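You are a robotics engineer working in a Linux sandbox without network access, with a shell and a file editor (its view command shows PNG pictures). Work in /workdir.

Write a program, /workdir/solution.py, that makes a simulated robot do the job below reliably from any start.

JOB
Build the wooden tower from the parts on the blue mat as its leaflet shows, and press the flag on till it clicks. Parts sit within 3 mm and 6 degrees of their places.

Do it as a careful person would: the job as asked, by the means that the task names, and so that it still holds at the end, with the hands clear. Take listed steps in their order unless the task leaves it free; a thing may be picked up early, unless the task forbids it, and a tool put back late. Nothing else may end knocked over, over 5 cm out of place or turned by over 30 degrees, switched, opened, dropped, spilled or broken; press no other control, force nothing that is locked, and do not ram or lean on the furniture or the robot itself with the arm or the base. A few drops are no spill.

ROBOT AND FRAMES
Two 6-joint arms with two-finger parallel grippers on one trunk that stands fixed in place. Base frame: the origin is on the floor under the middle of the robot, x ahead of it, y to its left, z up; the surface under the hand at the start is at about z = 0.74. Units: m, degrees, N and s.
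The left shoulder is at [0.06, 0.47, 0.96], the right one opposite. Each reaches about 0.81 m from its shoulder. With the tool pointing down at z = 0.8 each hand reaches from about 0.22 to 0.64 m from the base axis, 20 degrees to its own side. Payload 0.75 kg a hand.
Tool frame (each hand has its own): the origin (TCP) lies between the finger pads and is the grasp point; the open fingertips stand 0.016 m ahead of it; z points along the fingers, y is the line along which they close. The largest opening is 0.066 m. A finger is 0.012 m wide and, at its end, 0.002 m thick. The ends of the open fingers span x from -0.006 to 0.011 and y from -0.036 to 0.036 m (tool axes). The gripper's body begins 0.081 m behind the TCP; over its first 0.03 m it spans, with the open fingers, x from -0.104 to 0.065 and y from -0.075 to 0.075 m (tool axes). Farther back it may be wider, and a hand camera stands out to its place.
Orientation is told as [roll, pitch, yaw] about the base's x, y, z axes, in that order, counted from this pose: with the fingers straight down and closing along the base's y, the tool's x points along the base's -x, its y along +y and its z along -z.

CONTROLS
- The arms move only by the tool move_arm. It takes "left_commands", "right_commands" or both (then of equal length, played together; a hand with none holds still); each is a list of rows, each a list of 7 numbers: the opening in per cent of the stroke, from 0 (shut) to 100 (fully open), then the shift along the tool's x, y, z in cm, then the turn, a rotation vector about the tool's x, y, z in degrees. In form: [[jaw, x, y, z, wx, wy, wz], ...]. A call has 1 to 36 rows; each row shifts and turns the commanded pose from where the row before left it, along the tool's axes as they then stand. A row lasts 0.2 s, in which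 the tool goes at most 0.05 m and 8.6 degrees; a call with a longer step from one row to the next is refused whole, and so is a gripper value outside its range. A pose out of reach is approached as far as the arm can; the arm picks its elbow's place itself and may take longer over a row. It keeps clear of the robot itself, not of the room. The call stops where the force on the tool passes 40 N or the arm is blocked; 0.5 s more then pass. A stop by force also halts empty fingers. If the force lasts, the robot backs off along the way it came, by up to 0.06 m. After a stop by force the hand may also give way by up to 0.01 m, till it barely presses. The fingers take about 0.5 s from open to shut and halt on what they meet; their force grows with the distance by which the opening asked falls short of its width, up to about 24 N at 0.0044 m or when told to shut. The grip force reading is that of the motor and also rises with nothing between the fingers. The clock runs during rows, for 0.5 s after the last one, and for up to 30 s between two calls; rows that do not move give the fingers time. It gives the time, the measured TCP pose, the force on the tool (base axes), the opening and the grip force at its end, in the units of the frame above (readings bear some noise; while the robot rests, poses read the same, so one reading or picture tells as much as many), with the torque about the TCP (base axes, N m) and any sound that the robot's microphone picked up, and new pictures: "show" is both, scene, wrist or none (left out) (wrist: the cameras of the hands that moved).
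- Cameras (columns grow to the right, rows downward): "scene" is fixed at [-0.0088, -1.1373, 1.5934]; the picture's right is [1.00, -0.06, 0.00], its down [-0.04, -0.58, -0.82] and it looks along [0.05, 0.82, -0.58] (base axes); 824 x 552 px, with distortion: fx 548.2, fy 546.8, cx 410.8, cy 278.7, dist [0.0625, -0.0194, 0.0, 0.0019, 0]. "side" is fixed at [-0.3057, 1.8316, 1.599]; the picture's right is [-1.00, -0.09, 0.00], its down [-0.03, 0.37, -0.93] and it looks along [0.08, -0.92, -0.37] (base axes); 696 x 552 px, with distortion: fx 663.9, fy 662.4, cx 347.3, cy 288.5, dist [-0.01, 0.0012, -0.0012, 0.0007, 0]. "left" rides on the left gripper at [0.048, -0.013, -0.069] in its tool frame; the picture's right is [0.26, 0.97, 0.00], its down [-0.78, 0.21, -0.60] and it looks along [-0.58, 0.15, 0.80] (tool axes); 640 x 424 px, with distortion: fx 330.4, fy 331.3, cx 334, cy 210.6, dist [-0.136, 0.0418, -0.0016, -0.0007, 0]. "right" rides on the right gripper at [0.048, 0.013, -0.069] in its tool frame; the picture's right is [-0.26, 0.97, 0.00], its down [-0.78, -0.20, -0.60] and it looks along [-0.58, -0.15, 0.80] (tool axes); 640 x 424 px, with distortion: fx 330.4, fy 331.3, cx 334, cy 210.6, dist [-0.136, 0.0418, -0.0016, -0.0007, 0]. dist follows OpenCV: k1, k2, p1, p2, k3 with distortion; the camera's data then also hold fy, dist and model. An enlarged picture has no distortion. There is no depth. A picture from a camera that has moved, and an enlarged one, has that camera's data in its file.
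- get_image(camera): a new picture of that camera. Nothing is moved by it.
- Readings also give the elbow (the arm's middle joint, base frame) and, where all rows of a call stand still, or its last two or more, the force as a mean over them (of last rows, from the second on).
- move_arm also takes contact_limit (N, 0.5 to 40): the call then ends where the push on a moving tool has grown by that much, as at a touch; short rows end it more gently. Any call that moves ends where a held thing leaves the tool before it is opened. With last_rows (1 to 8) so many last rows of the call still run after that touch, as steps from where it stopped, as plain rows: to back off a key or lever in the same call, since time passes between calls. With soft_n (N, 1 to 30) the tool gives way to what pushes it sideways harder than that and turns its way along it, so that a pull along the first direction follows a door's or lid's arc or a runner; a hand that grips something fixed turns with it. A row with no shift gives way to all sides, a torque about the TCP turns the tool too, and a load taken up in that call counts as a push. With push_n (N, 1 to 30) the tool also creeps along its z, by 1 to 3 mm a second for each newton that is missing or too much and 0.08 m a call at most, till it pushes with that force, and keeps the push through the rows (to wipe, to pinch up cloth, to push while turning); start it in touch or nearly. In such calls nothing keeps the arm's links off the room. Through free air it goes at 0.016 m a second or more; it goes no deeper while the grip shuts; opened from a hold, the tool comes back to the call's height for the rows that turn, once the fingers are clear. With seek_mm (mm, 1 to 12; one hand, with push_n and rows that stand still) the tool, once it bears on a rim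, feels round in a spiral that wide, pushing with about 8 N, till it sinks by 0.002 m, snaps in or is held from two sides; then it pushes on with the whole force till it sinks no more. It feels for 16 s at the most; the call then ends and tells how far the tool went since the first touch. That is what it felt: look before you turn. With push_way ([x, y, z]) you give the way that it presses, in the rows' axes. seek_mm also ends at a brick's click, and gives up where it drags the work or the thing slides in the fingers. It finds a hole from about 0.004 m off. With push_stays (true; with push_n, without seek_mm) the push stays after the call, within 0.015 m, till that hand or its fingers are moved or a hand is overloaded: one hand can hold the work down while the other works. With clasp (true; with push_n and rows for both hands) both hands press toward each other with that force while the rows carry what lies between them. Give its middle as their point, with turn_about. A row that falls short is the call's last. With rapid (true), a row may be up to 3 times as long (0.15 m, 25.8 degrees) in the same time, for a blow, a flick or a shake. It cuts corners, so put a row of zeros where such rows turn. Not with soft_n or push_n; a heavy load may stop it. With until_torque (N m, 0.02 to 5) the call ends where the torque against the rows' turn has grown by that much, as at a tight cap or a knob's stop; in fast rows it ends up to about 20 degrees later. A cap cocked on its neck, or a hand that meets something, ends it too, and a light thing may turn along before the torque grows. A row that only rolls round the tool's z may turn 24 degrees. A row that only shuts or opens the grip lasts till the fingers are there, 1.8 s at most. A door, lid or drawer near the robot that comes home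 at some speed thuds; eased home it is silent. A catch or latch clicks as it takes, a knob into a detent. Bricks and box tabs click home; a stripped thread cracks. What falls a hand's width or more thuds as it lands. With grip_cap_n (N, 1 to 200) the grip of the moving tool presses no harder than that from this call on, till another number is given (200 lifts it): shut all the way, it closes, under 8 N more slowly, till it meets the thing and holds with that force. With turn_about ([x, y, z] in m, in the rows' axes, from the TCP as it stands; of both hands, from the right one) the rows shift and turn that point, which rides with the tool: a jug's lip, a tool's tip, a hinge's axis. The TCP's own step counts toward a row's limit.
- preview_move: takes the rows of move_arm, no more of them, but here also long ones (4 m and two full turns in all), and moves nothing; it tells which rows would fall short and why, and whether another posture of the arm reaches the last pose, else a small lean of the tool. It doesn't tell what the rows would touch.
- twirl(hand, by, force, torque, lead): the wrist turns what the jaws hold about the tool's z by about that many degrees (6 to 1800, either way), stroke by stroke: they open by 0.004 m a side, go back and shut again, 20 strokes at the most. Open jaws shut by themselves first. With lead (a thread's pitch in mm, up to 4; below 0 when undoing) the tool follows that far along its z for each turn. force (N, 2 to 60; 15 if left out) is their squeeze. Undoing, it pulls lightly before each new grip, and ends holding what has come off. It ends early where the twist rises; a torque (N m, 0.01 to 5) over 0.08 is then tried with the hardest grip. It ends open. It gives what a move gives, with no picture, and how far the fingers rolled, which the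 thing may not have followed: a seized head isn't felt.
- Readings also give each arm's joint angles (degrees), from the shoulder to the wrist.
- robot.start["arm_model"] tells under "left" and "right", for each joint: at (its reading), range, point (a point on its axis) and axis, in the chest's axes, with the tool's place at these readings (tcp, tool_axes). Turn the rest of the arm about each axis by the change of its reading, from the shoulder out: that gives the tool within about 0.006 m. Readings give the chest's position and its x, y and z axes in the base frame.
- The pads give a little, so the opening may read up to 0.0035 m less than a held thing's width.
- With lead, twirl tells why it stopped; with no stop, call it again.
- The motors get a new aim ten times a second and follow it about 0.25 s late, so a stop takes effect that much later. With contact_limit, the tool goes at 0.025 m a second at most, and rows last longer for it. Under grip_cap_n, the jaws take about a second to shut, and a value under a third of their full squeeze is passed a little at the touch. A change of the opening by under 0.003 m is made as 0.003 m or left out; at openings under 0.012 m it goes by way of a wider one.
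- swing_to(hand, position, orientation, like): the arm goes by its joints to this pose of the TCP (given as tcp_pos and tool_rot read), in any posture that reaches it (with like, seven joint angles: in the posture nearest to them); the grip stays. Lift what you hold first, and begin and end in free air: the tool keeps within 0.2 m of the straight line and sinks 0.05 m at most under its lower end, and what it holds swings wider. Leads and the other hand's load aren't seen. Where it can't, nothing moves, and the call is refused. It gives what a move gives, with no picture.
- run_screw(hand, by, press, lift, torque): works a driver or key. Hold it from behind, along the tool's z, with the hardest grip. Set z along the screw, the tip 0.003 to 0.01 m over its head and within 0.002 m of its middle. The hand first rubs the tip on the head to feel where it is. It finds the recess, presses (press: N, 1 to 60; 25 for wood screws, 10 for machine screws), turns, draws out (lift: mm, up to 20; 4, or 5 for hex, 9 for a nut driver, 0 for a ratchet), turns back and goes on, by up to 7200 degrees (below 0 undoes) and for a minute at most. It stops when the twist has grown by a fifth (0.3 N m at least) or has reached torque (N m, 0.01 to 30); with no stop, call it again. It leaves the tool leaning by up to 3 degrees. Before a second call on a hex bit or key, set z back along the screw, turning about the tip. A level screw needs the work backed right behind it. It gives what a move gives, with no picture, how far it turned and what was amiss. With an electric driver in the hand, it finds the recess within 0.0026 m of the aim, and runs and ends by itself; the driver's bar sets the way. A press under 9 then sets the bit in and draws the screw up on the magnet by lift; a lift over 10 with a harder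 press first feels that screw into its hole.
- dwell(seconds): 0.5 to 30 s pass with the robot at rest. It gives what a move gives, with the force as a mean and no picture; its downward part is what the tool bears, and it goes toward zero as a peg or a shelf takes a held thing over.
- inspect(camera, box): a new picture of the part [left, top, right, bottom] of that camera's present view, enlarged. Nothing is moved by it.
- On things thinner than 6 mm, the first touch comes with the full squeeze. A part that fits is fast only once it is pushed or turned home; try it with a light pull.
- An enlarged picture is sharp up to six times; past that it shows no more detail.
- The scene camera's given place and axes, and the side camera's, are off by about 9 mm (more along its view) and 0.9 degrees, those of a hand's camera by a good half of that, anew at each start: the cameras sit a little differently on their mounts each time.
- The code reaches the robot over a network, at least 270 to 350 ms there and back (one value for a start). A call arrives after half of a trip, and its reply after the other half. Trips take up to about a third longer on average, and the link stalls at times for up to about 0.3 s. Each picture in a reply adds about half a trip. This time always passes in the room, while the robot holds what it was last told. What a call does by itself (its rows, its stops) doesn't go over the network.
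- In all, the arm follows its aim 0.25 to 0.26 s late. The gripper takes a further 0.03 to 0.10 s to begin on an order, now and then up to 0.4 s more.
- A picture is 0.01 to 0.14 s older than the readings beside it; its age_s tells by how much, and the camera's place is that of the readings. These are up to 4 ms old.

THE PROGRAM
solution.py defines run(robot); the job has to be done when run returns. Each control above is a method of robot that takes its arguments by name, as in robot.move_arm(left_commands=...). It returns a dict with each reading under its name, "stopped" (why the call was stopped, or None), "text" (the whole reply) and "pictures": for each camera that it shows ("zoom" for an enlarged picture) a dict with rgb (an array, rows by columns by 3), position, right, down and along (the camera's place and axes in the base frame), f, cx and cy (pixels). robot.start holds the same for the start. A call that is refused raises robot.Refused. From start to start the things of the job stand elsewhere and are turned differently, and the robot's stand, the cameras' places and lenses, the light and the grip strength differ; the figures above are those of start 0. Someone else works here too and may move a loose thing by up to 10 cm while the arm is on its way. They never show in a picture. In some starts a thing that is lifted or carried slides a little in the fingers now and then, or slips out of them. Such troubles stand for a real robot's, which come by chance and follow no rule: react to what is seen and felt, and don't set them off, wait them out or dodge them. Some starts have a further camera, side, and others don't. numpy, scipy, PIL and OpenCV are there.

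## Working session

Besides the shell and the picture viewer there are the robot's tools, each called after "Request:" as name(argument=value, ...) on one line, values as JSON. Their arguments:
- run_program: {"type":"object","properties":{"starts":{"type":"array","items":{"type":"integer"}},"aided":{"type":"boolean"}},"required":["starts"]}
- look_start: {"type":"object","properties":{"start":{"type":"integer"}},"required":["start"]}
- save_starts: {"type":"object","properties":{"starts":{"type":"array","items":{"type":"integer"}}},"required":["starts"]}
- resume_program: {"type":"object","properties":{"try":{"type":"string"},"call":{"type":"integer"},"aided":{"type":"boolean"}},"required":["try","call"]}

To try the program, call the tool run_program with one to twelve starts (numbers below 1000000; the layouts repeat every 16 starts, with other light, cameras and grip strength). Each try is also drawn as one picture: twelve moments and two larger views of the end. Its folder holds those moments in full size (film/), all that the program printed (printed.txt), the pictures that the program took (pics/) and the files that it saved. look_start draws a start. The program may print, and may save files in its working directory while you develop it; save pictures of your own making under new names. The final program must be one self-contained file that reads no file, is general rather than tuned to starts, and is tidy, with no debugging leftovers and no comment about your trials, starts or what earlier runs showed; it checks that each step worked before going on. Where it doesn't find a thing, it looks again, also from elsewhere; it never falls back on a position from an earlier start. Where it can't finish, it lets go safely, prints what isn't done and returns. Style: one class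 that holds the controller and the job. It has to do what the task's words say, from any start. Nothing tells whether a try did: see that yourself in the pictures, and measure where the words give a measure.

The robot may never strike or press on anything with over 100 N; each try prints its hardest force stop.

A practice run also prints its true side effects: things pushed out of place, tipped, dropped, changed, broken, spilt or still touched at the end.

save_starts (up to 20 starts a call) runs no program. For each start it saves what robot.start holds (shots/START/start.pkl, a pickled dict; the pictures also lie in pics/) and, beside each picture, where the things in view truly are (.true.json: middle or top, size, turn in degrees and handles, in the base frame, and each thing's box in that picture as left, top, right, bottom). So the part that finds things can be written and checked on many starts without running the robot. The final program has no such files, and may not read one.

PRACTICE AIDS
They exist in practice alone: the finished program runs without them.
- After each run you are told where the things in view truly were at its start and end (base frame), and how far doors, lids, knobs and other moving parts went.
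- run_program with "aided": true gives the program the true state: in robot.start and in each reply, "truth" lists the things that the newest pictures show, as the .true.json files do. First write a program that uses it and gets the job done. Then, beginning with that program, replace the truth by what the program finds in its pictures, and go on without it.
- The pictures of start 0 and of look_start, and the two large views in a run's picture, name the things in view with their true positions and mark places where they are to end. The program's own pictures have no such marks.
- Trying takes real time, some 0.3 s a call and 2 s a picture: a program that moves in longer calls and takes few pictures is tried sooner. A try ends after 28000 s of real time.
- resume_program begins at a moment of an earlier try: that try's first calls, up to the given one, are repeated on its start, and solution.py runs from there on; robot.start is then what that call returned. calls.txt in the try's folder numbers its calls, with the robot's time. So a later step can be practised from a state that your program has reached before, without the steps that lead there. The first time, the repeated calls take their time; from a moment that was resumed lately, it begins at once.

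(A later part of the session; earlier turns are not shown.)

```bash
cd /workdir; ls; wc -l src/*.py; cat src/e_ctrl.py src/h_plan.py
```

```text
dev
keep
pics
runs
shots
solution.py
src
start0
  131 src/a_base.py
  192 src/b_shapes.py
  252 src/c_vision.py
  170 src/d_plan.py
  230 src/e_ctrl.py
  113 src/f_look.py
  158 src/g_find.py
  119 src/h_plan.py
  292 src/i_job.py
   23 src/z_run.py
 1680 total
# ---------------------------------------------------------------- the controller and the job

FRICTION = np.array([0.33, 0.26, 0.25, 0.08, 0.07, 0.28]) * DEG
COMPLIANCE = np.array([0, 1, 1.1, 6, 1.8, 0]) * DEG / 100
STIFFNESS = np.array([200, 350, 430, 50, 120, 25]) * 1000.0
PARKED = np.array([0, -12, 100, 0, 92, 0]) * DEG
SIGHT_LINE = unit(np.array([0, -0.3, 1]))
MOST_ACTIONS, MOST_SETBACKS = 200, 25
QUARTER_TURNS = spin(Z, np.arange(4) * np.pi / 2)

# The leaflet's steps: the part, its seats on the base, the parts that carry it, and how deep it engages.
LEAFLET = [Record(name=name, seats=QUARTER_TURNS[:count] @ pose(seat), below=below, depth=depth) for name, count, seat, below, depth in (
    ("large leg", 4, (-49, -49, 8), "base", 6),
    ("arch", 4, (0, -60, 8), "base", 6),
    ("large deck", 1, (0, 0, 68), "large leg", 6),
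    ("small leg", 4, (-27, -27, 75), "large deck", 5),
    ("small deck", 1, (0, 0, 121), "small leg", 6),
    ("wide shaft", 1, (0, 0, 128), "small deck", 5),
    ("middle shaft", 1, (0, 0, 170), "wide shaft", 8),
    ("narrow shaft", 1, (0, 0, 208), "middle shaft", 8),
    ("cabin", 1, (0, 0, 242), "narrow shaft", 8),
    ("dome", 1, (0, 0, 254), "cabin", 7),
    ("flag", 1, (0, 0, 271), "dome", 6))]

# Where the hands look over the table, and what they look for: how the parts may lie, within what spread,
# and the least score that is believed.
WIDE_STATIONS = [(370, 135), (370, 355), (590, 355), (590, 135)]
CLOSE_STATIONS = [(x, y) for x, ys in ((310, (70, 240, 410)), (470, (430, 250, 70)), (650, (80, 250, 420))) for y in ys]
LAID_OUT = Record(rests=lambda name: RESTS[name][1:3] if name == "flag" else RESTS[name][:1],
                  spread=[2, 2, 2, 0.01, 0.01, 0.05], least=0.68)
FALLEN = Record(rests=RESTS.get, spread=[2, 2, 2, 0.05, 0.05, 0.05], least=0.64)
LEANING = Record(rests=lambda name: RESTS[name] + tipped(SHAPES[name], RESTS[name], (20, 40), 6),
                 spread=[3, 3, 4, 0.12, 0.12, 0.12], least=0.6)


def sag(hand, q):
    """By how much the joints must be aimed beyond q to bear the arm's weight there."""
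    frames = arm_poses(hand, q[..., None, :] + 1e-6 * np.eye(7, 6))
    energy = sum(share * frame[..., 2, 3] for share, frame in zip((0.17, 0.105, 0.065), frames))
    return COMPLIANCE * (energy[..., :6] - energy[..., 6:]) / 1e-6


def new_part(name):
    """A part has a pose while its place on the table is known, and a seat once it is in the tower."""
    return Record(name=name, shape=SHAPES[name], pose=None, seat=None, failures=0)


class TowerBuilder:
    """Every check that fails raises a RuntimeError; the job then goes on from what the cameras show."""

    def __init__(self, robot):
        self.robot = robot
        self.arms = {hand: Record(hand=hand, error=np.zeros(6), bias=np.zeros(6), friction=FRICTION.copy(), aim=None,
                                  jaw=FULL_OPENING, held=None, parked=True) for hand in HANDS}
        self.base, self.parts = new_part("base"), [new_part(step.name) for step in LEAFLET for _ in step.seats]
        self.base.seat = np.eye(4)
        self.blue, self.clutter = np.zeros(MAP_SIZE, bool), np.full(MAP_SIZE, TABLE, "f4")
        self.mat = self.site = self.lost_at = None
        self.base_lost = self.search_due = self.audit_due = self.clicked = False
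        self.note(robot.start)

    # ------------------------------------------------------------ what stands where

    def built(self):
        return [part for part in self.parts if part.seat is not None]

    def loose(self, but=None):
        return [part for part in self.parts if part.pose is not None and part is not but]

    def missing(self):
        return [part for part in self.parts if part.pose is None and part.seat is None
                and all(arm.held is not part for arm in self.arms.values())]

    def perched(self):
        """The loose parts that lie on the tower, the highest first."""
        back = inv(self.base.pose)
        parts = [part for part in self.loose() if abs(centre_of(part.shape, back @ part.pose)[:2]).max() < 75]
        return sorted(parts, key=lambda part: -part.pose[2, 3])

    def tower(self, but=None):
        parts = [self.base] + self.built() if self.base.pose is not None else []
        return [(part.shape, self.base.pose @ part.seat) for part in parts if part is not but]

    def bodies(self, but=None):
        return self.tower(but) + [(part.shape, part.pose) for part in self.loose(but)]

    def lose(self, part, at):
        """Notes that a part, or the base, is no longer at this pose and has to be looked for."""
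        if part is self.base:
            self.base_lost, self.site = True, None
        else:
            part.pose, self.lost_at, self.search_due = None, np.r_[at[:2, 3], TABLE], True

    def airspace(self):
        """The heights that a travelling hand keeps above."""
        return np.maximum(height_map(self.bodies(), TABLE, 18), self.clutter)

    # ------------------------------------------------------------ moving

    def note(self, reading):
        for hand, arm in self.arms.items():
            arm.q, arm.opening = read_joints(reading, hand), reading[hand + "_width"] * 1000
        holds_flag = any(arm.held and arm.held.name == "flag" for arm in self.arms.values())
        self.clicked |= holds_flag and any(word in reading.get("heard", "") for word in ("snap", "click"))
        self.reading = reading
        return reading

    def tool(self, arm):
        """Where the tool truly is."""
        return forward(arm.hand, arm.q + arm.error)

    def joints(self, arm, tool):
        """The readings at which the tool truly has this pose."""
        return backward(arm.hand, tool) - arm.error

    def reachable(self, arm, tools):
        """Like joints, for poses that the tool is about to take."""
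        q = self.joints(arm, tools)
        if joint_room(q).min() < -5 * DEG:
            raise RuntimeError(f"the {arm.hand} hand cannot reach that far")
        return q

    def anchor(self, arm):
        """Makes the commanded pose, from which all rows count, a known one."""
        arm.aim = arm.q + sag(arm.hand, arm.q) + arm.bias
        aim = forward(arm.hand, arm.aim)
        turn = Rotation.from_rotvec(rotvec(aim @ POINTING_DOWN)).as_euler("xyz", degrees=True)
        self.note(self.robot.swing_to(hand=arm.hand, position=(aim[:3, 3] / 1000).tolist(), orientation=turn.tolist(),
                                      like=list(self.reading[arm.hand + "_joint angles"])))

    def send(self, arm, aims):
        """Leads the commanded pose through these joint angles, a row for each or as many as it takes."""
        path = [arm.aim]
        for aim in aims:
            step = offset(*forward(arm.hand, np.array([path[-1], aim])))
            count = max(np.linalg.norm(step[:3]) / 45, np.linalg.norm(step[3:]) / (8 * DEG), 1)
            path += list(np.linspace(path[-1], aim, int(np.ceil(count)) + 1)[1:])
        poses = forward(arm.hand, np.array(path))
        steps = inv(poses[:-1]) @ poses[1:]
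        rows = np.c_[np.full(len(steps), 100 * arm.jaw / FULL_OPENING).clip(0, 100), steps[:, :3, 3] / 10, rotvec(steps) / DEG]
        for some in np.array_split(rows, -(-len(rows) // 36)):
            stopped = self.note(self.robot.move_arm(**{arm.hand + "_commands": some.tolist()}))["stopped"]
            if stopped:
                break
        arm.aim = path[-1]
        if arm.held and arm.opening < 3:
            self.lose(arm.held, self.tool(arm))
            stopped, arm.held = f"the {arm.held.name} has slipped out", None
        if stopped:
            self.anchor(arm)
            raise RuntimeError(stopped)

    def follow(self, arm, path, free=True):
        """Moves through these readings, aiming beyond them by the sag and the friction of each joint.

        In free air, what the arm falls short by improves the aim of the next move.
        """
        path = np.r_[[arm.q], path]
        way = np.sign(np.diff(path, axis=0)) * (np.ptp(path, axis=0) > 0.03 * DEG)
        weight = sag(arm.hand, path)
        aims = path + weight + arm.bias + (arm.friction + 0.38 * abs(weight)) * np.r_[0.8 * way[:1], way]
        self.send(arm, np.r_[aims, aims[-1:]])
        if free:
            short = (path[-1] - arm.q).clip(-0.4 * DEG, 0.4 * DEG) * (abs(path[-1] - path[0]) > 0.3 * DEG)
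            arm.bias = np.clip(arm.bias + 0.15 * short, -DEG, DEG)
            arm.friction = np.clip(arm.friction + 0.1 * short * way[-1], -0.2 * DEG, 0.9 * DEG)

    def carried(self, arm):
        """Points on the hand and on what it holds, in the tool's axes."""
        points = hand_points(max(arm.jaw, arm.opening))
        return np.r_[points, apply(arm.in_hand, arm.held.shape.corners)] if arm.held else points

    def ascent(self, arm, q):
        """Readings that take the tool straight up from q, 20 mm a step. It tilts where it must to stay in reach."""
        path, start, weight = [q], forward(arm.hand, q + arm.error), np.array([1, 1, 1, 25, 25, 25])
        low, high = np.minimum(JOINT_LOW, q), np.maximum(JOINT_HIGH, q)
        for height in np.repeat(np.arange(20, 440, 20), 2):
            miss = offset(forward(arm.hand, q + arm.error), pose(height * Z) @ start)
            slope = np.r_[jacobian(arm.hand, q + arm.error) * weight[:, None], 3 * np.eye(6)]
            q = q + lsq_linear(slope, np.r_[miss * weight, np.zeros(6)], (low - q, high - q), "bvls").x
            path.append(q)
        return np.array(path[::2])

    def travel(self, arm, tool, alone=True):
        """Takes the tool to a pose: straight up, over all that stands in the way, and straight down."""
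        def deepest(heights, path):
            path = np.r_[path, (path[1:] + path[:-1]) / 2]
            return intrusion(heights, arm_points(arm.hand, path + arm.error, self.carried(arm))).max()

        for other in self.arms.values():
            if alone and other is not arm and not other.parked:
                self.park(other)
        ascents = [self.ascent(arm, q) for q in (arm.q, self.reachable(arm, tool))]
        levels, heights, routes = np.array([self.tool(arm)[2, 3], tool[2, 3]]), self.airspace(), []
        for top in levels.min() + np.arange(0, 420, 20):
            up, down = (ascent[:1 + max(0, round((top - level) / 20))] for ascent, level in zip(ascents, levels))
            length = np.linalg.norm(offset(*forward(arm.hand, np.array([up[-1], down[-1]])))[:3])
            share = np.linspace(0, 1, 3 + int(max(length / 30, abs(down[-1] - up[-1]).max() / (6 * DEG))))
            across = up[-1] + np.outer(share - 0.1 * np.sin(2 * np.pi * share), down[-1] - up[-1])
            routes.append((deepest(heights, across), up, across, down[::-1]))
            if routes[-1][0] < 0:
                break
        _, up, across, down = min(routes, key=lambda route: route[0])
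        if deepest(height_map(self.bodies(), 0, -2), np.r_[across[1:], down]) > 0:
            raise RuntimeError("the way is blocked")
        arm.parked = False
        self.follow(arm, np.r_[up[1:], across[int(len(up) == 1):], down[int(len(down) == 1):]])

    def stroke(self, arm, tool, pace=10.0, free=True):
        """Moves the tool along a straight line, by pace in each row."""
        start = self.tool(arm)
        step = offset(start, tool)
        count = int(np.ceil(max(np.linalg.norm(step[:3]) / pace, np.linalg.norm(step[3:]) / (5 * DEG), 1)))
        self.follow(arm, self.reachable(arm, nudge(start, np.outer(np.arange(1, count + 1) / count, step))), free)

    def settle(self, arm, tool, point, tolerance):
        """Strokes to a pose till the given point of the tool is there within the tolerances along x, y and z."""
        for _ in range(5):
            self.stroke(arm, tool, 6)
            if (abs(offset(self.tool(arm), tool, point)) < np.r_[tolerance, [1.2 * DEG] * 3]).all():
                break

    def grip(self, arm, opening):
        arm.jaw = min(opening, FULL_OPENING)
        self.send(arm, [arm.aim] * 2)

    def park(self, arm):
        self.travel(arm, forward(arm.hand, PARKED), alone=False)
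        arm.parked = True


    # ------------------------------------------------------------ planning

    def map_mat(self):
        """Outlines the mat. Off it, and away from the parts, other things may stand: the farther, the taller."""
        _, labels, sizes, _ = cv2.connectedComponentsWithStats(self.blue.astype(np.uint8))
        mat = np.argwhere(labels == 1 + sizes[1:, cv2.CC_STAT_AREA].argmax()) + MAP_CORNER
        self.mat, x = outline(mat), MAP_CORNER[0] + np.arange(MAP_SIZE[0])[:, None]
        away = distance_from(self.mat | (height_map(self.bodies(), 0, 15) > 0) | (x < mat[:, 0].min()))
        self.clutter = (TABLE + np.minimum(1.3 * away, np.where(x > mat[:, 0].max(), 250, 130))).astype("f4")

    def room(self, but, margin):
        """Height maps of what the hand must keep off by the margin, and of what it had better keep off."""
        loose, tower = [(part.shape, part.pose) for part in self.loose(but)], self.tower(but)
        return Record(hard=np.maximum(height_map(loose, TABLE + margin - 1, margin + 1.5), height_map(tower, 0, margin)),
                      soft=height_map(loose + tower, TABLE, 8))

    def effort(self, room, tools, openings):
        """How awkward these tool poses are for either arm; infinite where they are out of reach or blocked."""
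        costs, tilt = np.full((2, len(tools)), np.inf), np.arccos(np.clip(-tools[:, 2, 2], -1, 1))
        wrists = tools[:, :3, 3] - HAND_LENGTH * tools[:, :3, 2]
        for cost, arm in zip(costs, self.arms.values()):
            able = np.flatnonzero((tilt < 65 * DEG) & (np.linalg.norm(wrists - SHOULDER[arm.hand], axis=1) < 605))
            if not len(able):
                continue
            q = self.joints(arm, np.array([tools[able], tools[able] @ pose(-STAND_OFF * Z), pose(40 * Z) @ tools[able]]))
            slack = joint_room(q).min(0)
            able, q, slack = (values[slack > 0.5 * DEG] for values in (able, q[0], slack))
            if not len(able):
                continue
            points = arm_points(arm.hand, q + arm.error, hand_points(openings[able]))
            depth = np.max([intrusion(room.hard, points - back * tools[able, None, :3, 2]) for back in (0, 12, 24, 36)], 0)
            nearness = intrusion(room.soft, points).clip(0, 10) / 5 + intrusion(self.clutter, points).clip(0) / 12
            cost[able] = np.where(depth > 0, np.inf, (tilt[able] / (30 * DEG)) ** 2 + 8 * DEG / slack + nearness)
        return costs

    def stops(self, part, rests, reserved=False):
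        """Places on the mat, well clear of all else, for a part in each of these resting poses."""
        span = max(span_of(part.shape, rest) for rest in rests)
        clear = distance_from((height_map(self.bodies(part), 0, 0) > 0) | reserved) - span
        spots = grid(np.arange(280, 640, 10), np.arange(-450, 451, 10), [TABLE])
        spots = spots[(distance_from(~self.mat)[cells(spots)] > 15) & (clear[cells(spots)] > 10)]
        merit = clear[cells(spots)].clip(0, 25) - abs(spots[:, 0] - 340) / 15 - abs(abs(spots[:, 1]) - 150) / 40
        chosen = []
        for spot in spots[np.argsort(-merit)]:
            if len(chosen) < 12 and all(np.linalg.norm(spot - other) > 45 for other in chosen):
                chosen.append(spot)
        turns = spin(Z, np.arange(0, 360, 20) * DEG)
        return np.array([pose(spot) @ turns @ rest for spot in chosen for rest in rests]).reshape(-1, 4, 4)

    def corridor(self, site):
        """What the base sweeps on its way to a site, and the loose parts that stand in it."""
        way = nudge(self.base.pose, np.outer(np.linspace(0, 1, 5), offset(self.base.pose, site)))
        swept = distance_from(outline(apply(way, square(150, 0)).reshape(-1, 3))) < 12
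        return swept, [part for part in self.loose() if swept[cells(apply(part.pose, part.shape.points))].any()]

    def choose_site(self):
        """A place for the tower where both hands reach all seats, with few parts in the way."""
        yaw = np.round(heading(self.base.pose) / (np.pi / 2)) * np.pi / 2
        sites = pose(grid((355, 370, 385, 400, 415), (-20, 0, 20, 40, 60), [TABLE]), yaw * Z)
        return min(sites, key=lambda site: len(self.corridor(site)[1]) + site[0, 3] / 25 + abs(site[1, 3] - 20) / 40)

    def plan(self, parts, goals, grasps, may_stop=False):
        """The first carry of the easiest way for one of the parts to one of the goals, by way of stops where need be.

        Returns None if there is no way.
        """
        def costs(room, poses, tools):
            return np.array([self.effort(room, at @ tools, grasps.openings) for at in poses]).reshape(-1, 2, len(tools))

        best, least = None, np.inf
        for with_stops in (False, True)[:1 + may_stop]:
            for part in parts:
                room, sunk = self.room(part, 2), max(0, TABLE - apply(part.pose, part.shape.corners)[:, 2].min())
                start = varied(costs(room, [pose(sunk * Z) @ part.pose], grasps.tools), part)
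                if start.min() + with_stops * STOP_EFFORT >= least:
                    continue
                stops = self.stops(part, onward_rests(part.name, part.pose)) if with_stops else []
                to_go = finish = costs(room, goals, grasps.square_on)
                pause = costs(room, stops, grasps.square_on)
                for _ in range(2):
                    onward = (pause + to_go.min(0, initial=np.inf)).min((1, 2), keepdims=True) + STOP_EFFORT
                    to_go = np.r_[finish, pause + onward]
                total = start + to_go
                if total.min(initial=np.inf) < least:
                    least, (target, hand, k) = total.min(), np.unravel_index(total.argmin(), total.shape)
                    best = Record(part=part, arm=self.arms[HANDS[hand]], grasp=grasps.tools[k], square_on=grasps.square_on[k],
                                  width=grasps.widths[k], opening=grasps.openings[k], effort=least,
                                  goal=[*goals, *stops][target], last=target < len(goals))
            if least < STOP_EFFORT + 2:
                break
        return best

    def makeshifts(self, part):
        """Plans that help on: to let a part tip upright, to lay it on its side, or to fetch it with a twisted grasp."""
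        up, grasps = part.pose[2, 2], GRASPS[part.name]
        choices = [tipped(part.shape, [np.eye(4)], [degrees], 4) for degrees in (20, 45, 70) if up < 0.9]
        for rests in [[rest] for rest in RESTS[part.name] if up < -0.9 and abs(rest[2, 2]) < 0.5] + choices:
            yield self.plan([part], self.stops(part, rests), grasps, may_stop=True)
        goals = self.stops(part, onward_rests(part.name, part.pose)[-1:])
        if self.plan([part], goals, grasps) is None:
            for degrees in (8, 16, 24, 32):
                yield self.plan([part], goals, twisted_grasps(part.name, part.pose, degrees))

    def plan_carry(self, parts, goals):
        """Like plan, with a makeshift where there is no proper way."""
        best = self.plan(parts, goals, GRASPS[parts[0].name], may_stop=True)
        if best:
            return best
        for makeshift in filter(None, itertools.chain(*map(self.makeshifts, parts))):
            makeshift.last = False
            return makeshift
        raise LookupError(f"there is no way to carry the {parts[0].name}")

    def handiest(self, arm, goals):
        """The index of the goal at which the held part is most easily put down, or None if all are barred."""
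        costs = self.effort(self.room(arm.held, -1), goals @ inv(arm.in_hand), np.full(len(goals), arm.opening + 10))
        costs = varied(costs[HANDS.index(arm.hand)], arm.held)
        return costs.argmin() if np.isfinite(costs).any() else None
```

```bash
cd /workdir; cat src/i_job.py src/z_run.py
```

```text
    # ------------------------------------------------------------ handling a part

    def pick(self, plan):
        """Closes the fingers on a part."""
        arm, part, grasp, planned = plan.arm, plan.part, plan.grasp, plan.part.pose
        arm.jaw, stand_off = plan.opening, grasp @ pose(-STAND_OFF * Z)
        part.failures += 1
        self.travel(arm, part.pose @ stand_off)
        for _ in range(3):
            before = part.pose = settled(part.pose)
            self.check(arm, part, [3, 3, 2, 0.012, 0.012, 0.05] if before[2, 2] > 0.999 else [3, 3, 2, 0.04, 0.04, 0.05])
            if (abs(offset(planned, part.pose)) > [12, 12, 12, 0.2, 0.2, 0.2]).any():
                raise RuntimeError(f"the {part.name} has moved")
            if (abs(offset(before, part.pose, apply(grasp, PAD[None])[0])) < [3, 3, 3, 0.06, 0.06, 0.06]).all():
                break
            self.stroke(arm, part.pose @ stand_off)
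        self.stroke(arm, part.pose @ grasp @ pose(-12 * Z))
        self.settle(arm, part.pose @ grasp, PAD, [1.3, 1.3, 1.3])
        arm.in_hand = inv(self.tool(arm)) @ part.pose @ grasp @ inv(plan.square_on)
        self.grip(arm, 0)
        if not plan.width - 4 < arm.opening < plan.opening - 5:
            self.grip(arm, plan.opening)
            self.stroke(arm, part.pose @ stand_off, free=False)
            raise RuntimeError(f"the fingers have missed the {part.name}")
        arm.held, part.pose = part, part.pose if part is self.base else None
        part.failures -= 1

    def let_go(self, arm):
        arm.held = None
        self.grip(arm, arm.opening + 11)
        self.stroke(arm, self.tool(arm) @ pose(-STAND_OFF * Z), free=False)

    def release(self, arm):
        """Lets go, and looks at how the part has come to rest."""
        part = arm.held
        part.pose = self.tool(arm) @ arm.in_hand
        self.let_go(arm)
        self.check(arm, part, [2, 2, 2, 0.03, 0.03, 0.03])

    def set_down(self, arm, goal):
        """Puts the held part on the table."""
        self.travel(arm, pose(25 * Z) @ goal @ inv(arm.in_hand))
        self.check_held(arm)
        self.stroke(arm, pose(10 * Z) @ goal @ inv(arm.in_hand))
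        self.stroke(arm, pose(-2 * Z) @ goal @ inv(arm.in_hand), 4, free=False)
        self.release(arm)

    def slide_base(self):
        """Pinches the base's rim and slides it to the site. Where no pinch gets it there, it stays."""
        plan = self.plan([self.base], [self.site], GRASPS["base"])
        if plan is None:
            self.site = self.base.pose
            return
        self.pick(plan)
        height = (self.tool(plan.arm) @ plan.arm.in_hand)[2, 3] - TABLE + 1
        self.stroke(plan.arm, pose(height * Z) @ self.site @ inv(plan.arm.in_hand), 6, free=False)
        self.release(plan.arm)

    def find_hole(self, arm):
        """Shows the dome's underside to the other hand's camera, to learn how its square hole is turned."""
        def best(mover, tools, merit):
            slack = joint_room(self.joints(mover, tools))
            costs = np.where(slack > 2 * DEG, -10 * (merit + slack.clip(None, 15 * DEG)), np.inf)
            return tools[varied(costs, arm.held).argmin()]

        other = next(other for other in self.arms.values() if other is not arm)
        side, shape, twists = np.sign(SHOULDER[other.hand][1]), arm.held.shape, np.arange(0, 360, 15)
        spot = np.array([self.base.pose[0, 3] + 110, 0, TABLE + 370])
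        swing, roll, twist = grid(np.arange(-30, 31, 15), np.arange(60, 101, 10), twists).T * DEG
        tools = pose(spot) @ spin(Z, swing) @ spin(X, side * roll) @ spin(Z, twist) @ inv(arm.in_hand)
        self.travel(arm, best(arm, tools, 0.3 * roll.clip(None, 90 * DEG) - 0.1 * abs(swing)))
        dome, ahead = self.tool(arm) @ arm.in_hand, apply(other.mount, 200 * SIGHT_LINE[None])[0]
        swing, pitch, twist = grid(np.arange(-45, 46, 15), np.arange(40, 101, 10), twists).T * DEG
        tools = pose(dome[:3, 3]) @ spin(Z, swing) @ spin(X, -side * pitch) @ spin(Z, twist) @ POINTING_DOWN @ pose(-ahead)
        other.jaw = FULL_OPENING
        self.travel(other, best(other, tools, unit(dome[:3, 3] - (tools @ other.mount)[:, :3, 3]) @ dome[:3, 2]), alone=False)
        view = self.zoom(other, apply(dome, shape.corners), 22)
        fingers = [(digit, inv(dome) @ at) for digit, at in fingers_at(self.tool(arm), arm.opening)]
        found = search(view, shape, dome, [6, 6, 6, 0.02, 0.02, 0.02], attached=fingers)
        cover = [(digit, found.pose @ at) for digit, at in fingers]
        fits = [fit(view, shape, found.pose @ spin(Z, yaw), [4, 4, 4, 0.1, 0.1, 0.1], (4, 3, 2, 1.4, 1, 1), cover=cover)
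                for yaw in np.arange(-45, 45, 15) * DEG]
        hole = max(fits, key=lambda f: f.score)
        self.park(other)
        if hole.score < 0.5:
            raise RuntimeError("the dome's hole does not show")
        arm.in_hand = arm.in_hand @ spin(Z, heading(inv(dome) @ hole.pose))

    def vantage(self, arm, hover, support):
        """A pose near the hover from which the camera sees past the held part onto its support."""
        shifts = np.r_[[0 * Z], [spin(Z, turn)[:3, 0] * reach for reach in (25, 50, 90) for turn in np.arange(0, 360, 45) * DEG]]
        tools, heights, merits = pose(shifts) @ hover, height_map(self.bodies(), TABLE, 7), []
        for tool, shift in zip(tools, shifts):
            way = pose(np.outer((0.35, 0.7, 1), shift)) @ hover
            clear = joint_room(self.joints(arm, tool)) > 2 * DEG and intrusion(heights, apply(way, self.carried(arm))).max() < 0
            cover = fingers_at(tool, arm.opening) + [(arm.held.shape, tool @ arm.in_hand)]
            seen = len(edge_points(moved(arm.lens, tool), support, cover).points) if clear or not shift.any() else 0
            merits.append(np.log(seen + 0.1) - np.linalg.norm(shift) / 80)
        return tools[np.argmax(merits)]

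    def sight(self, arm, step, seat):
        """Looks at the held part and its support in one picture. Returns the pose that the part is to have."""
        seats = [(part.shape, part.seat) for part in self.built()]
        below = [(part.shape, part.seat) for part in self.built() if part.name == step.below] or [(self.base.shape, np.eye(4))]
        support = [(shape, self.base.pose @ at) for shape, at in below]
        self.travel(arm, self.vantage(arm, self.base.pose @ pose((step.depth + 20) * Z) @ seat @ inv(arm.in_hand), support))
        held = (arm.held.shape, self.tool(arm) @ arm.in_hand)
        view = self.zoom(arm, np.concatenate([apply(at, shape.corners) for shape, at in support + [held]]), 10)
        if not self.check_held(arm, view):
            raise RuntimeError(f"the {arm.held.name} is not as it was in the fingers")
        cover = [(arm.held.shape, self.tool(arm) @ arm.in_hand)] + [(part.shape, part.pose) for part in self.loose()]
        tower = search(view, self.base.shape, self.base.pose, [3, 3, 2, 0.004, 0.004, 0.015], cover, seats)
        (shape, first), guess = below[0], tower.pose @ below[0][1]
        cover += [(s, tower.pose @ at) for s, at in [(self.base.shape, np.eye(4))] + seats if s is not shape]
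        found = search(view, shape, guess, [1.2, 1.2, 0.5, 0.005, 0.005, 0.02], cover, [(s, inv(first) @ at) for s, at in below[1:]])
        if min(tower.score, found.score) < 0.5:
            self.lose(self.base, None)
            raise RuntimeError("the tower is not where it was")
        self.base.pose = level(tower.pose)
        goal = self.base.pose @ seat
        goal[:3, 3] = (found.pose @ inv(first) @ seat)[:3, 3]
        return goal

    def press(self, arm, goal):
        """Presses the held flag straight down, harder and harder, till it clicks. Tells whether it did."""
        for force in range(8, 64, 4):
            if self.clicked or force > 8 and self.reading[arm.hand + "_wrist_force"][2] > 33:
                break
            slope = jacobian(arm.hand, arm.q)
            miss = offset(self.tool(arm), goal @ inv(arm.in_hand)) * [1, 1, 0, 1, 1, 1]
            torque = slope.T @ np.r_[-force * Z, np.cross((goal - self.tool(arm))[:3, 3], -force * Z)]
            self.send(arm, [arm.q + sag(arm.hand, arm.q) + arm.bias + np.linalg.solve(slope, miss) + torque / STIFFNESS] * 3)
        self.follow(arm, [arm.q], free=False)
        return self.clicked

    def insert(self, arm, goal, depth):
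        """Lowers the held part into its seat, circling where it meets the rim. Tells whether it went in."""
        def tool(place):
            return goal @ pose(place) @ inv(arm.in_hand)

        def place():
            return (inv(goal) @ self.tool(arm) @ arm.in_hand)[:3, 3]

        def goes_in():
            if place()[2] < depth - 1.8:
                self.stroke(arm, tool(-3 * Z), 3, free=False)
            return place()[2] < depth / 2

        self.stroke(arm, tool((depth + 20) * Z), 15)
        self.stroke(arm, tool((depth + 11) * Z))
        turns, middle = np.arange(16) * np.pi / 4, np.zeros(3)
        for radius, push in ((1.2, 2.5), (1.7, 1.5), (2.2, 2.5), (2.8, 1), (1.7, 3.5)):
            self.settle(arm, tool((depth + 4) * Z), arm.in_hand[:3, 3], [0.7, 0.7, 2.5])
            self.stroke(arm, tool(middle + (depth - 3.5) * Z), 3.8, free=False)
            if goes_in():
                return True
            levels = place()[2] - np.linspace(0.5, push, len(turns))
            helix = np.r_[np.c_[radius * np.cos(turns), radius * np.sin(turns), levels], [(levels[-1] - 1) * Z]]
            self.follow(arm, self.reachable(arm, tool(middle + helix)), free=False)
            if goes_in():
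                return True
            middle = np.clip(middle - 0.6 * place() * [1, 1, 0], -2, 2)
        return False

    def leave_seated(self, arm):
        """Lets go of a part in its seat. The tower is checked if that seems amiss, or if a step is complete."""
        part, at = arm.held, self.tool(arm) @ arm.in_hand
        part.seat = arm.seat
        self.let_go(arm)
        found = self.close_look(arm, part, at, [2, 2, 2, 0.03, 0.03, 0.03])
        complete = all(other.seat is not None for other in self.parts if other.name == part.name)
        self.audit_due = complete or found.score < 0.55 or not sits(offset(self.base.pose @ part.seat, found.pose), 5)

    def seat(self, arm, step, seats):
        """Puts the held part into the handiest of the seats."""
        part = arm.held
        for _ in range(4):
            choice = self.handiest(arm, self.base.pose @ seats)
            if choice is None:
                raise RuntimeError(f"the {part.name} cannot be seated as it is held")
            arm.seat = seats[choice]
            goal = self.sight(arm, step, arm.seat)
            if self.handiest(arm, goal[None]) is None:
                continue
            home = self.insert(arm, goal, step.depth)
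            if part.name == "flag":
                home = self.clicked or home and self.press(arm, goal)
            elif home:
                home = self.check_held(arm) and sits(offset(goal, self.tool(arm) @ arm.in_hand), step.depth)
            if home:
                return self.leave_seated(arm)
            self.stroke(arm, pose((step.depth + 12) * Z) @ self.tool(arm), 5, free=False)
        raise RuntimeError(f"the {part.name} does not go in")

    def put_aside(self, arm):
        """Frees the hand after a setback."""
        part = arm.held
        if self.clicked:
            return self.leave_seated(arm)
        if part is self.base:
            return self.release(arm)
        part.failures += 1
        self.grip(arm, 0)
        for rest in onward_rests(part.name, self.tool(arm) @ arm.in_hand) + [grounded(part.shape, self.tool(arm) @ arm.in_hand)]:
            stops = self.stops(part, [rest])
            choice = self.handiest(arm, stops)
            if choice is not None:
                return self.set_down(arm, stops[choice])
        raise LookupError(f"there is no room for the {part.name}")

    # ------------------------------------------------------------ the job

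    def prepare(self):
        """Calibrates the arms, and finds the base, the parts and the mat."""
        for arm in self.arms.values():
            self.anchor(arm)
            arm.parked = False
        self.calibrate()
        self.survey(WIDE_STATIONS, 450, -0.25, LAID_OUT)
        self.survey(CLOSE_STATIONS, 380, 0.3, LAID_OUT)
        self.find_missing()
        self.map_mat()

    def move_away(self, part, reserved=False):
        """Carries a part that is in the way to a free place."""
        plan = self.plan_carry([part], self.stops(part, onward_rests(part.name, part.pose), reserved))
        self.pick(plan)
        self.set_down(plan.arm, plan.goal)

    def build_on(self, step, parts):
        """Carries one of the parts to a free seat of the step, or to a stop on the way."""
        taken = [part.seat[:3, 3] for part in self.built()]
        turns = SHAPES[step.name].alike if len(step.seats) > 1 else QUARTER_TURNS
        seats = np.concatenate([seat @ turns for seat in step.seats if not any(np.allclose(seat[:3, 3], at) for at in taken)])
        plan = self.plan_carry(parts, self.base.pose @ seats)
        self.pick(plan)
        if not plan.last:
            return self.set_down(plan.arm, plan.goal)
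        if step.name == "dome":
            self.find_hole(plan.arm)
        self.seat(plan.arm, step, seats)

    def carry_on(self):
        """Makes the next carry: clears the tower, brings the base within reach, or follows the leaflet."""
        step = next(step for step in LEAFLET if any(part.name == step.name and part.seat is None for part in self.parts))
        self.site = self.choose_site() if self.site is None else self.site
        off_site = len(self.built()) < 8 and (abs(offset(self.base.pose, self.site)) > [15, 15, 15, 0.15, 0.15, 0.15]).any()
        topmost, due = self.perched()[:1], [part for part in self.loose() if part.name == step.name]
        if topmost and (off_site or topmost[0].name != step.name):
            self.move_away(topmost[0])
        elif off_site:
            swept, in_the_way = self.corridor(self.site)
            self.move_away(in_the_way[0], swept) if in_the_way else self.slide_base()
        elif due:
            self.build_on(step, topmost or due)
        else:
            self.find_missing(thorough=True)
            if not any(part.name == step.name for part in self.loose()):
                raise LookupError(f"a {step.name} is nowhere to be seen")

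    def advance(self):
        """Does the one thing that is due next. Tells whether there was any."""
        holder = next((arm for arm in self.arms.values() if arm.held), None)
        if holder:
            self.put_aside(holder)
        elif self.mat is None:
            self.prepare()
        elif self.base_lost:
            self.find_base()
        elif self.audit_due and self.built():
            self.audit()
        elif self.clicked:
            return False
        elif self.search_due:
            self.find_missing()
        else:
            self.carry_on()
        return True

    def build(self):
        setbacks = 0
        for _ in range(MOST_ACTIONS):
            try:
                if not self.advance():
                    return
            except (RuntimeError, self.robot.Refused) as setback:
                print("Setback:", setback)
                setbacks, self.audit_due = setbacks + 1, True
                if setbacks > MOST_SETBACKS:
                    raise

    def clear_hands(self):
        """Sets down what is still held, and parks both arms."""
        for arm in self.arms.values():
            for action in (self.put_aside, self.let_go, self.park):
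                try:
                    if arm.held or action == self.park and not arm.parked:
                        action(arm)
                except Exception as trouble:
                    print(f"While clearing the {arm.hand} hand:", trouble)

    def work(self):
        """Does the job. Where it cannot be finished, lets go safely and tells what is left."""
        try:
            self.build()
        except Exception as trouble:
            print("Stopped:", trouble)
        self.clear_hands()
        left = [part.name for part in self.parts if part.seat is None]
        print("Not in the tower: " + ", ".join(left) if left else "The tower is built and the flag has clicked home.")


def run(robot):
    TowerBuilder(robot).work()
```

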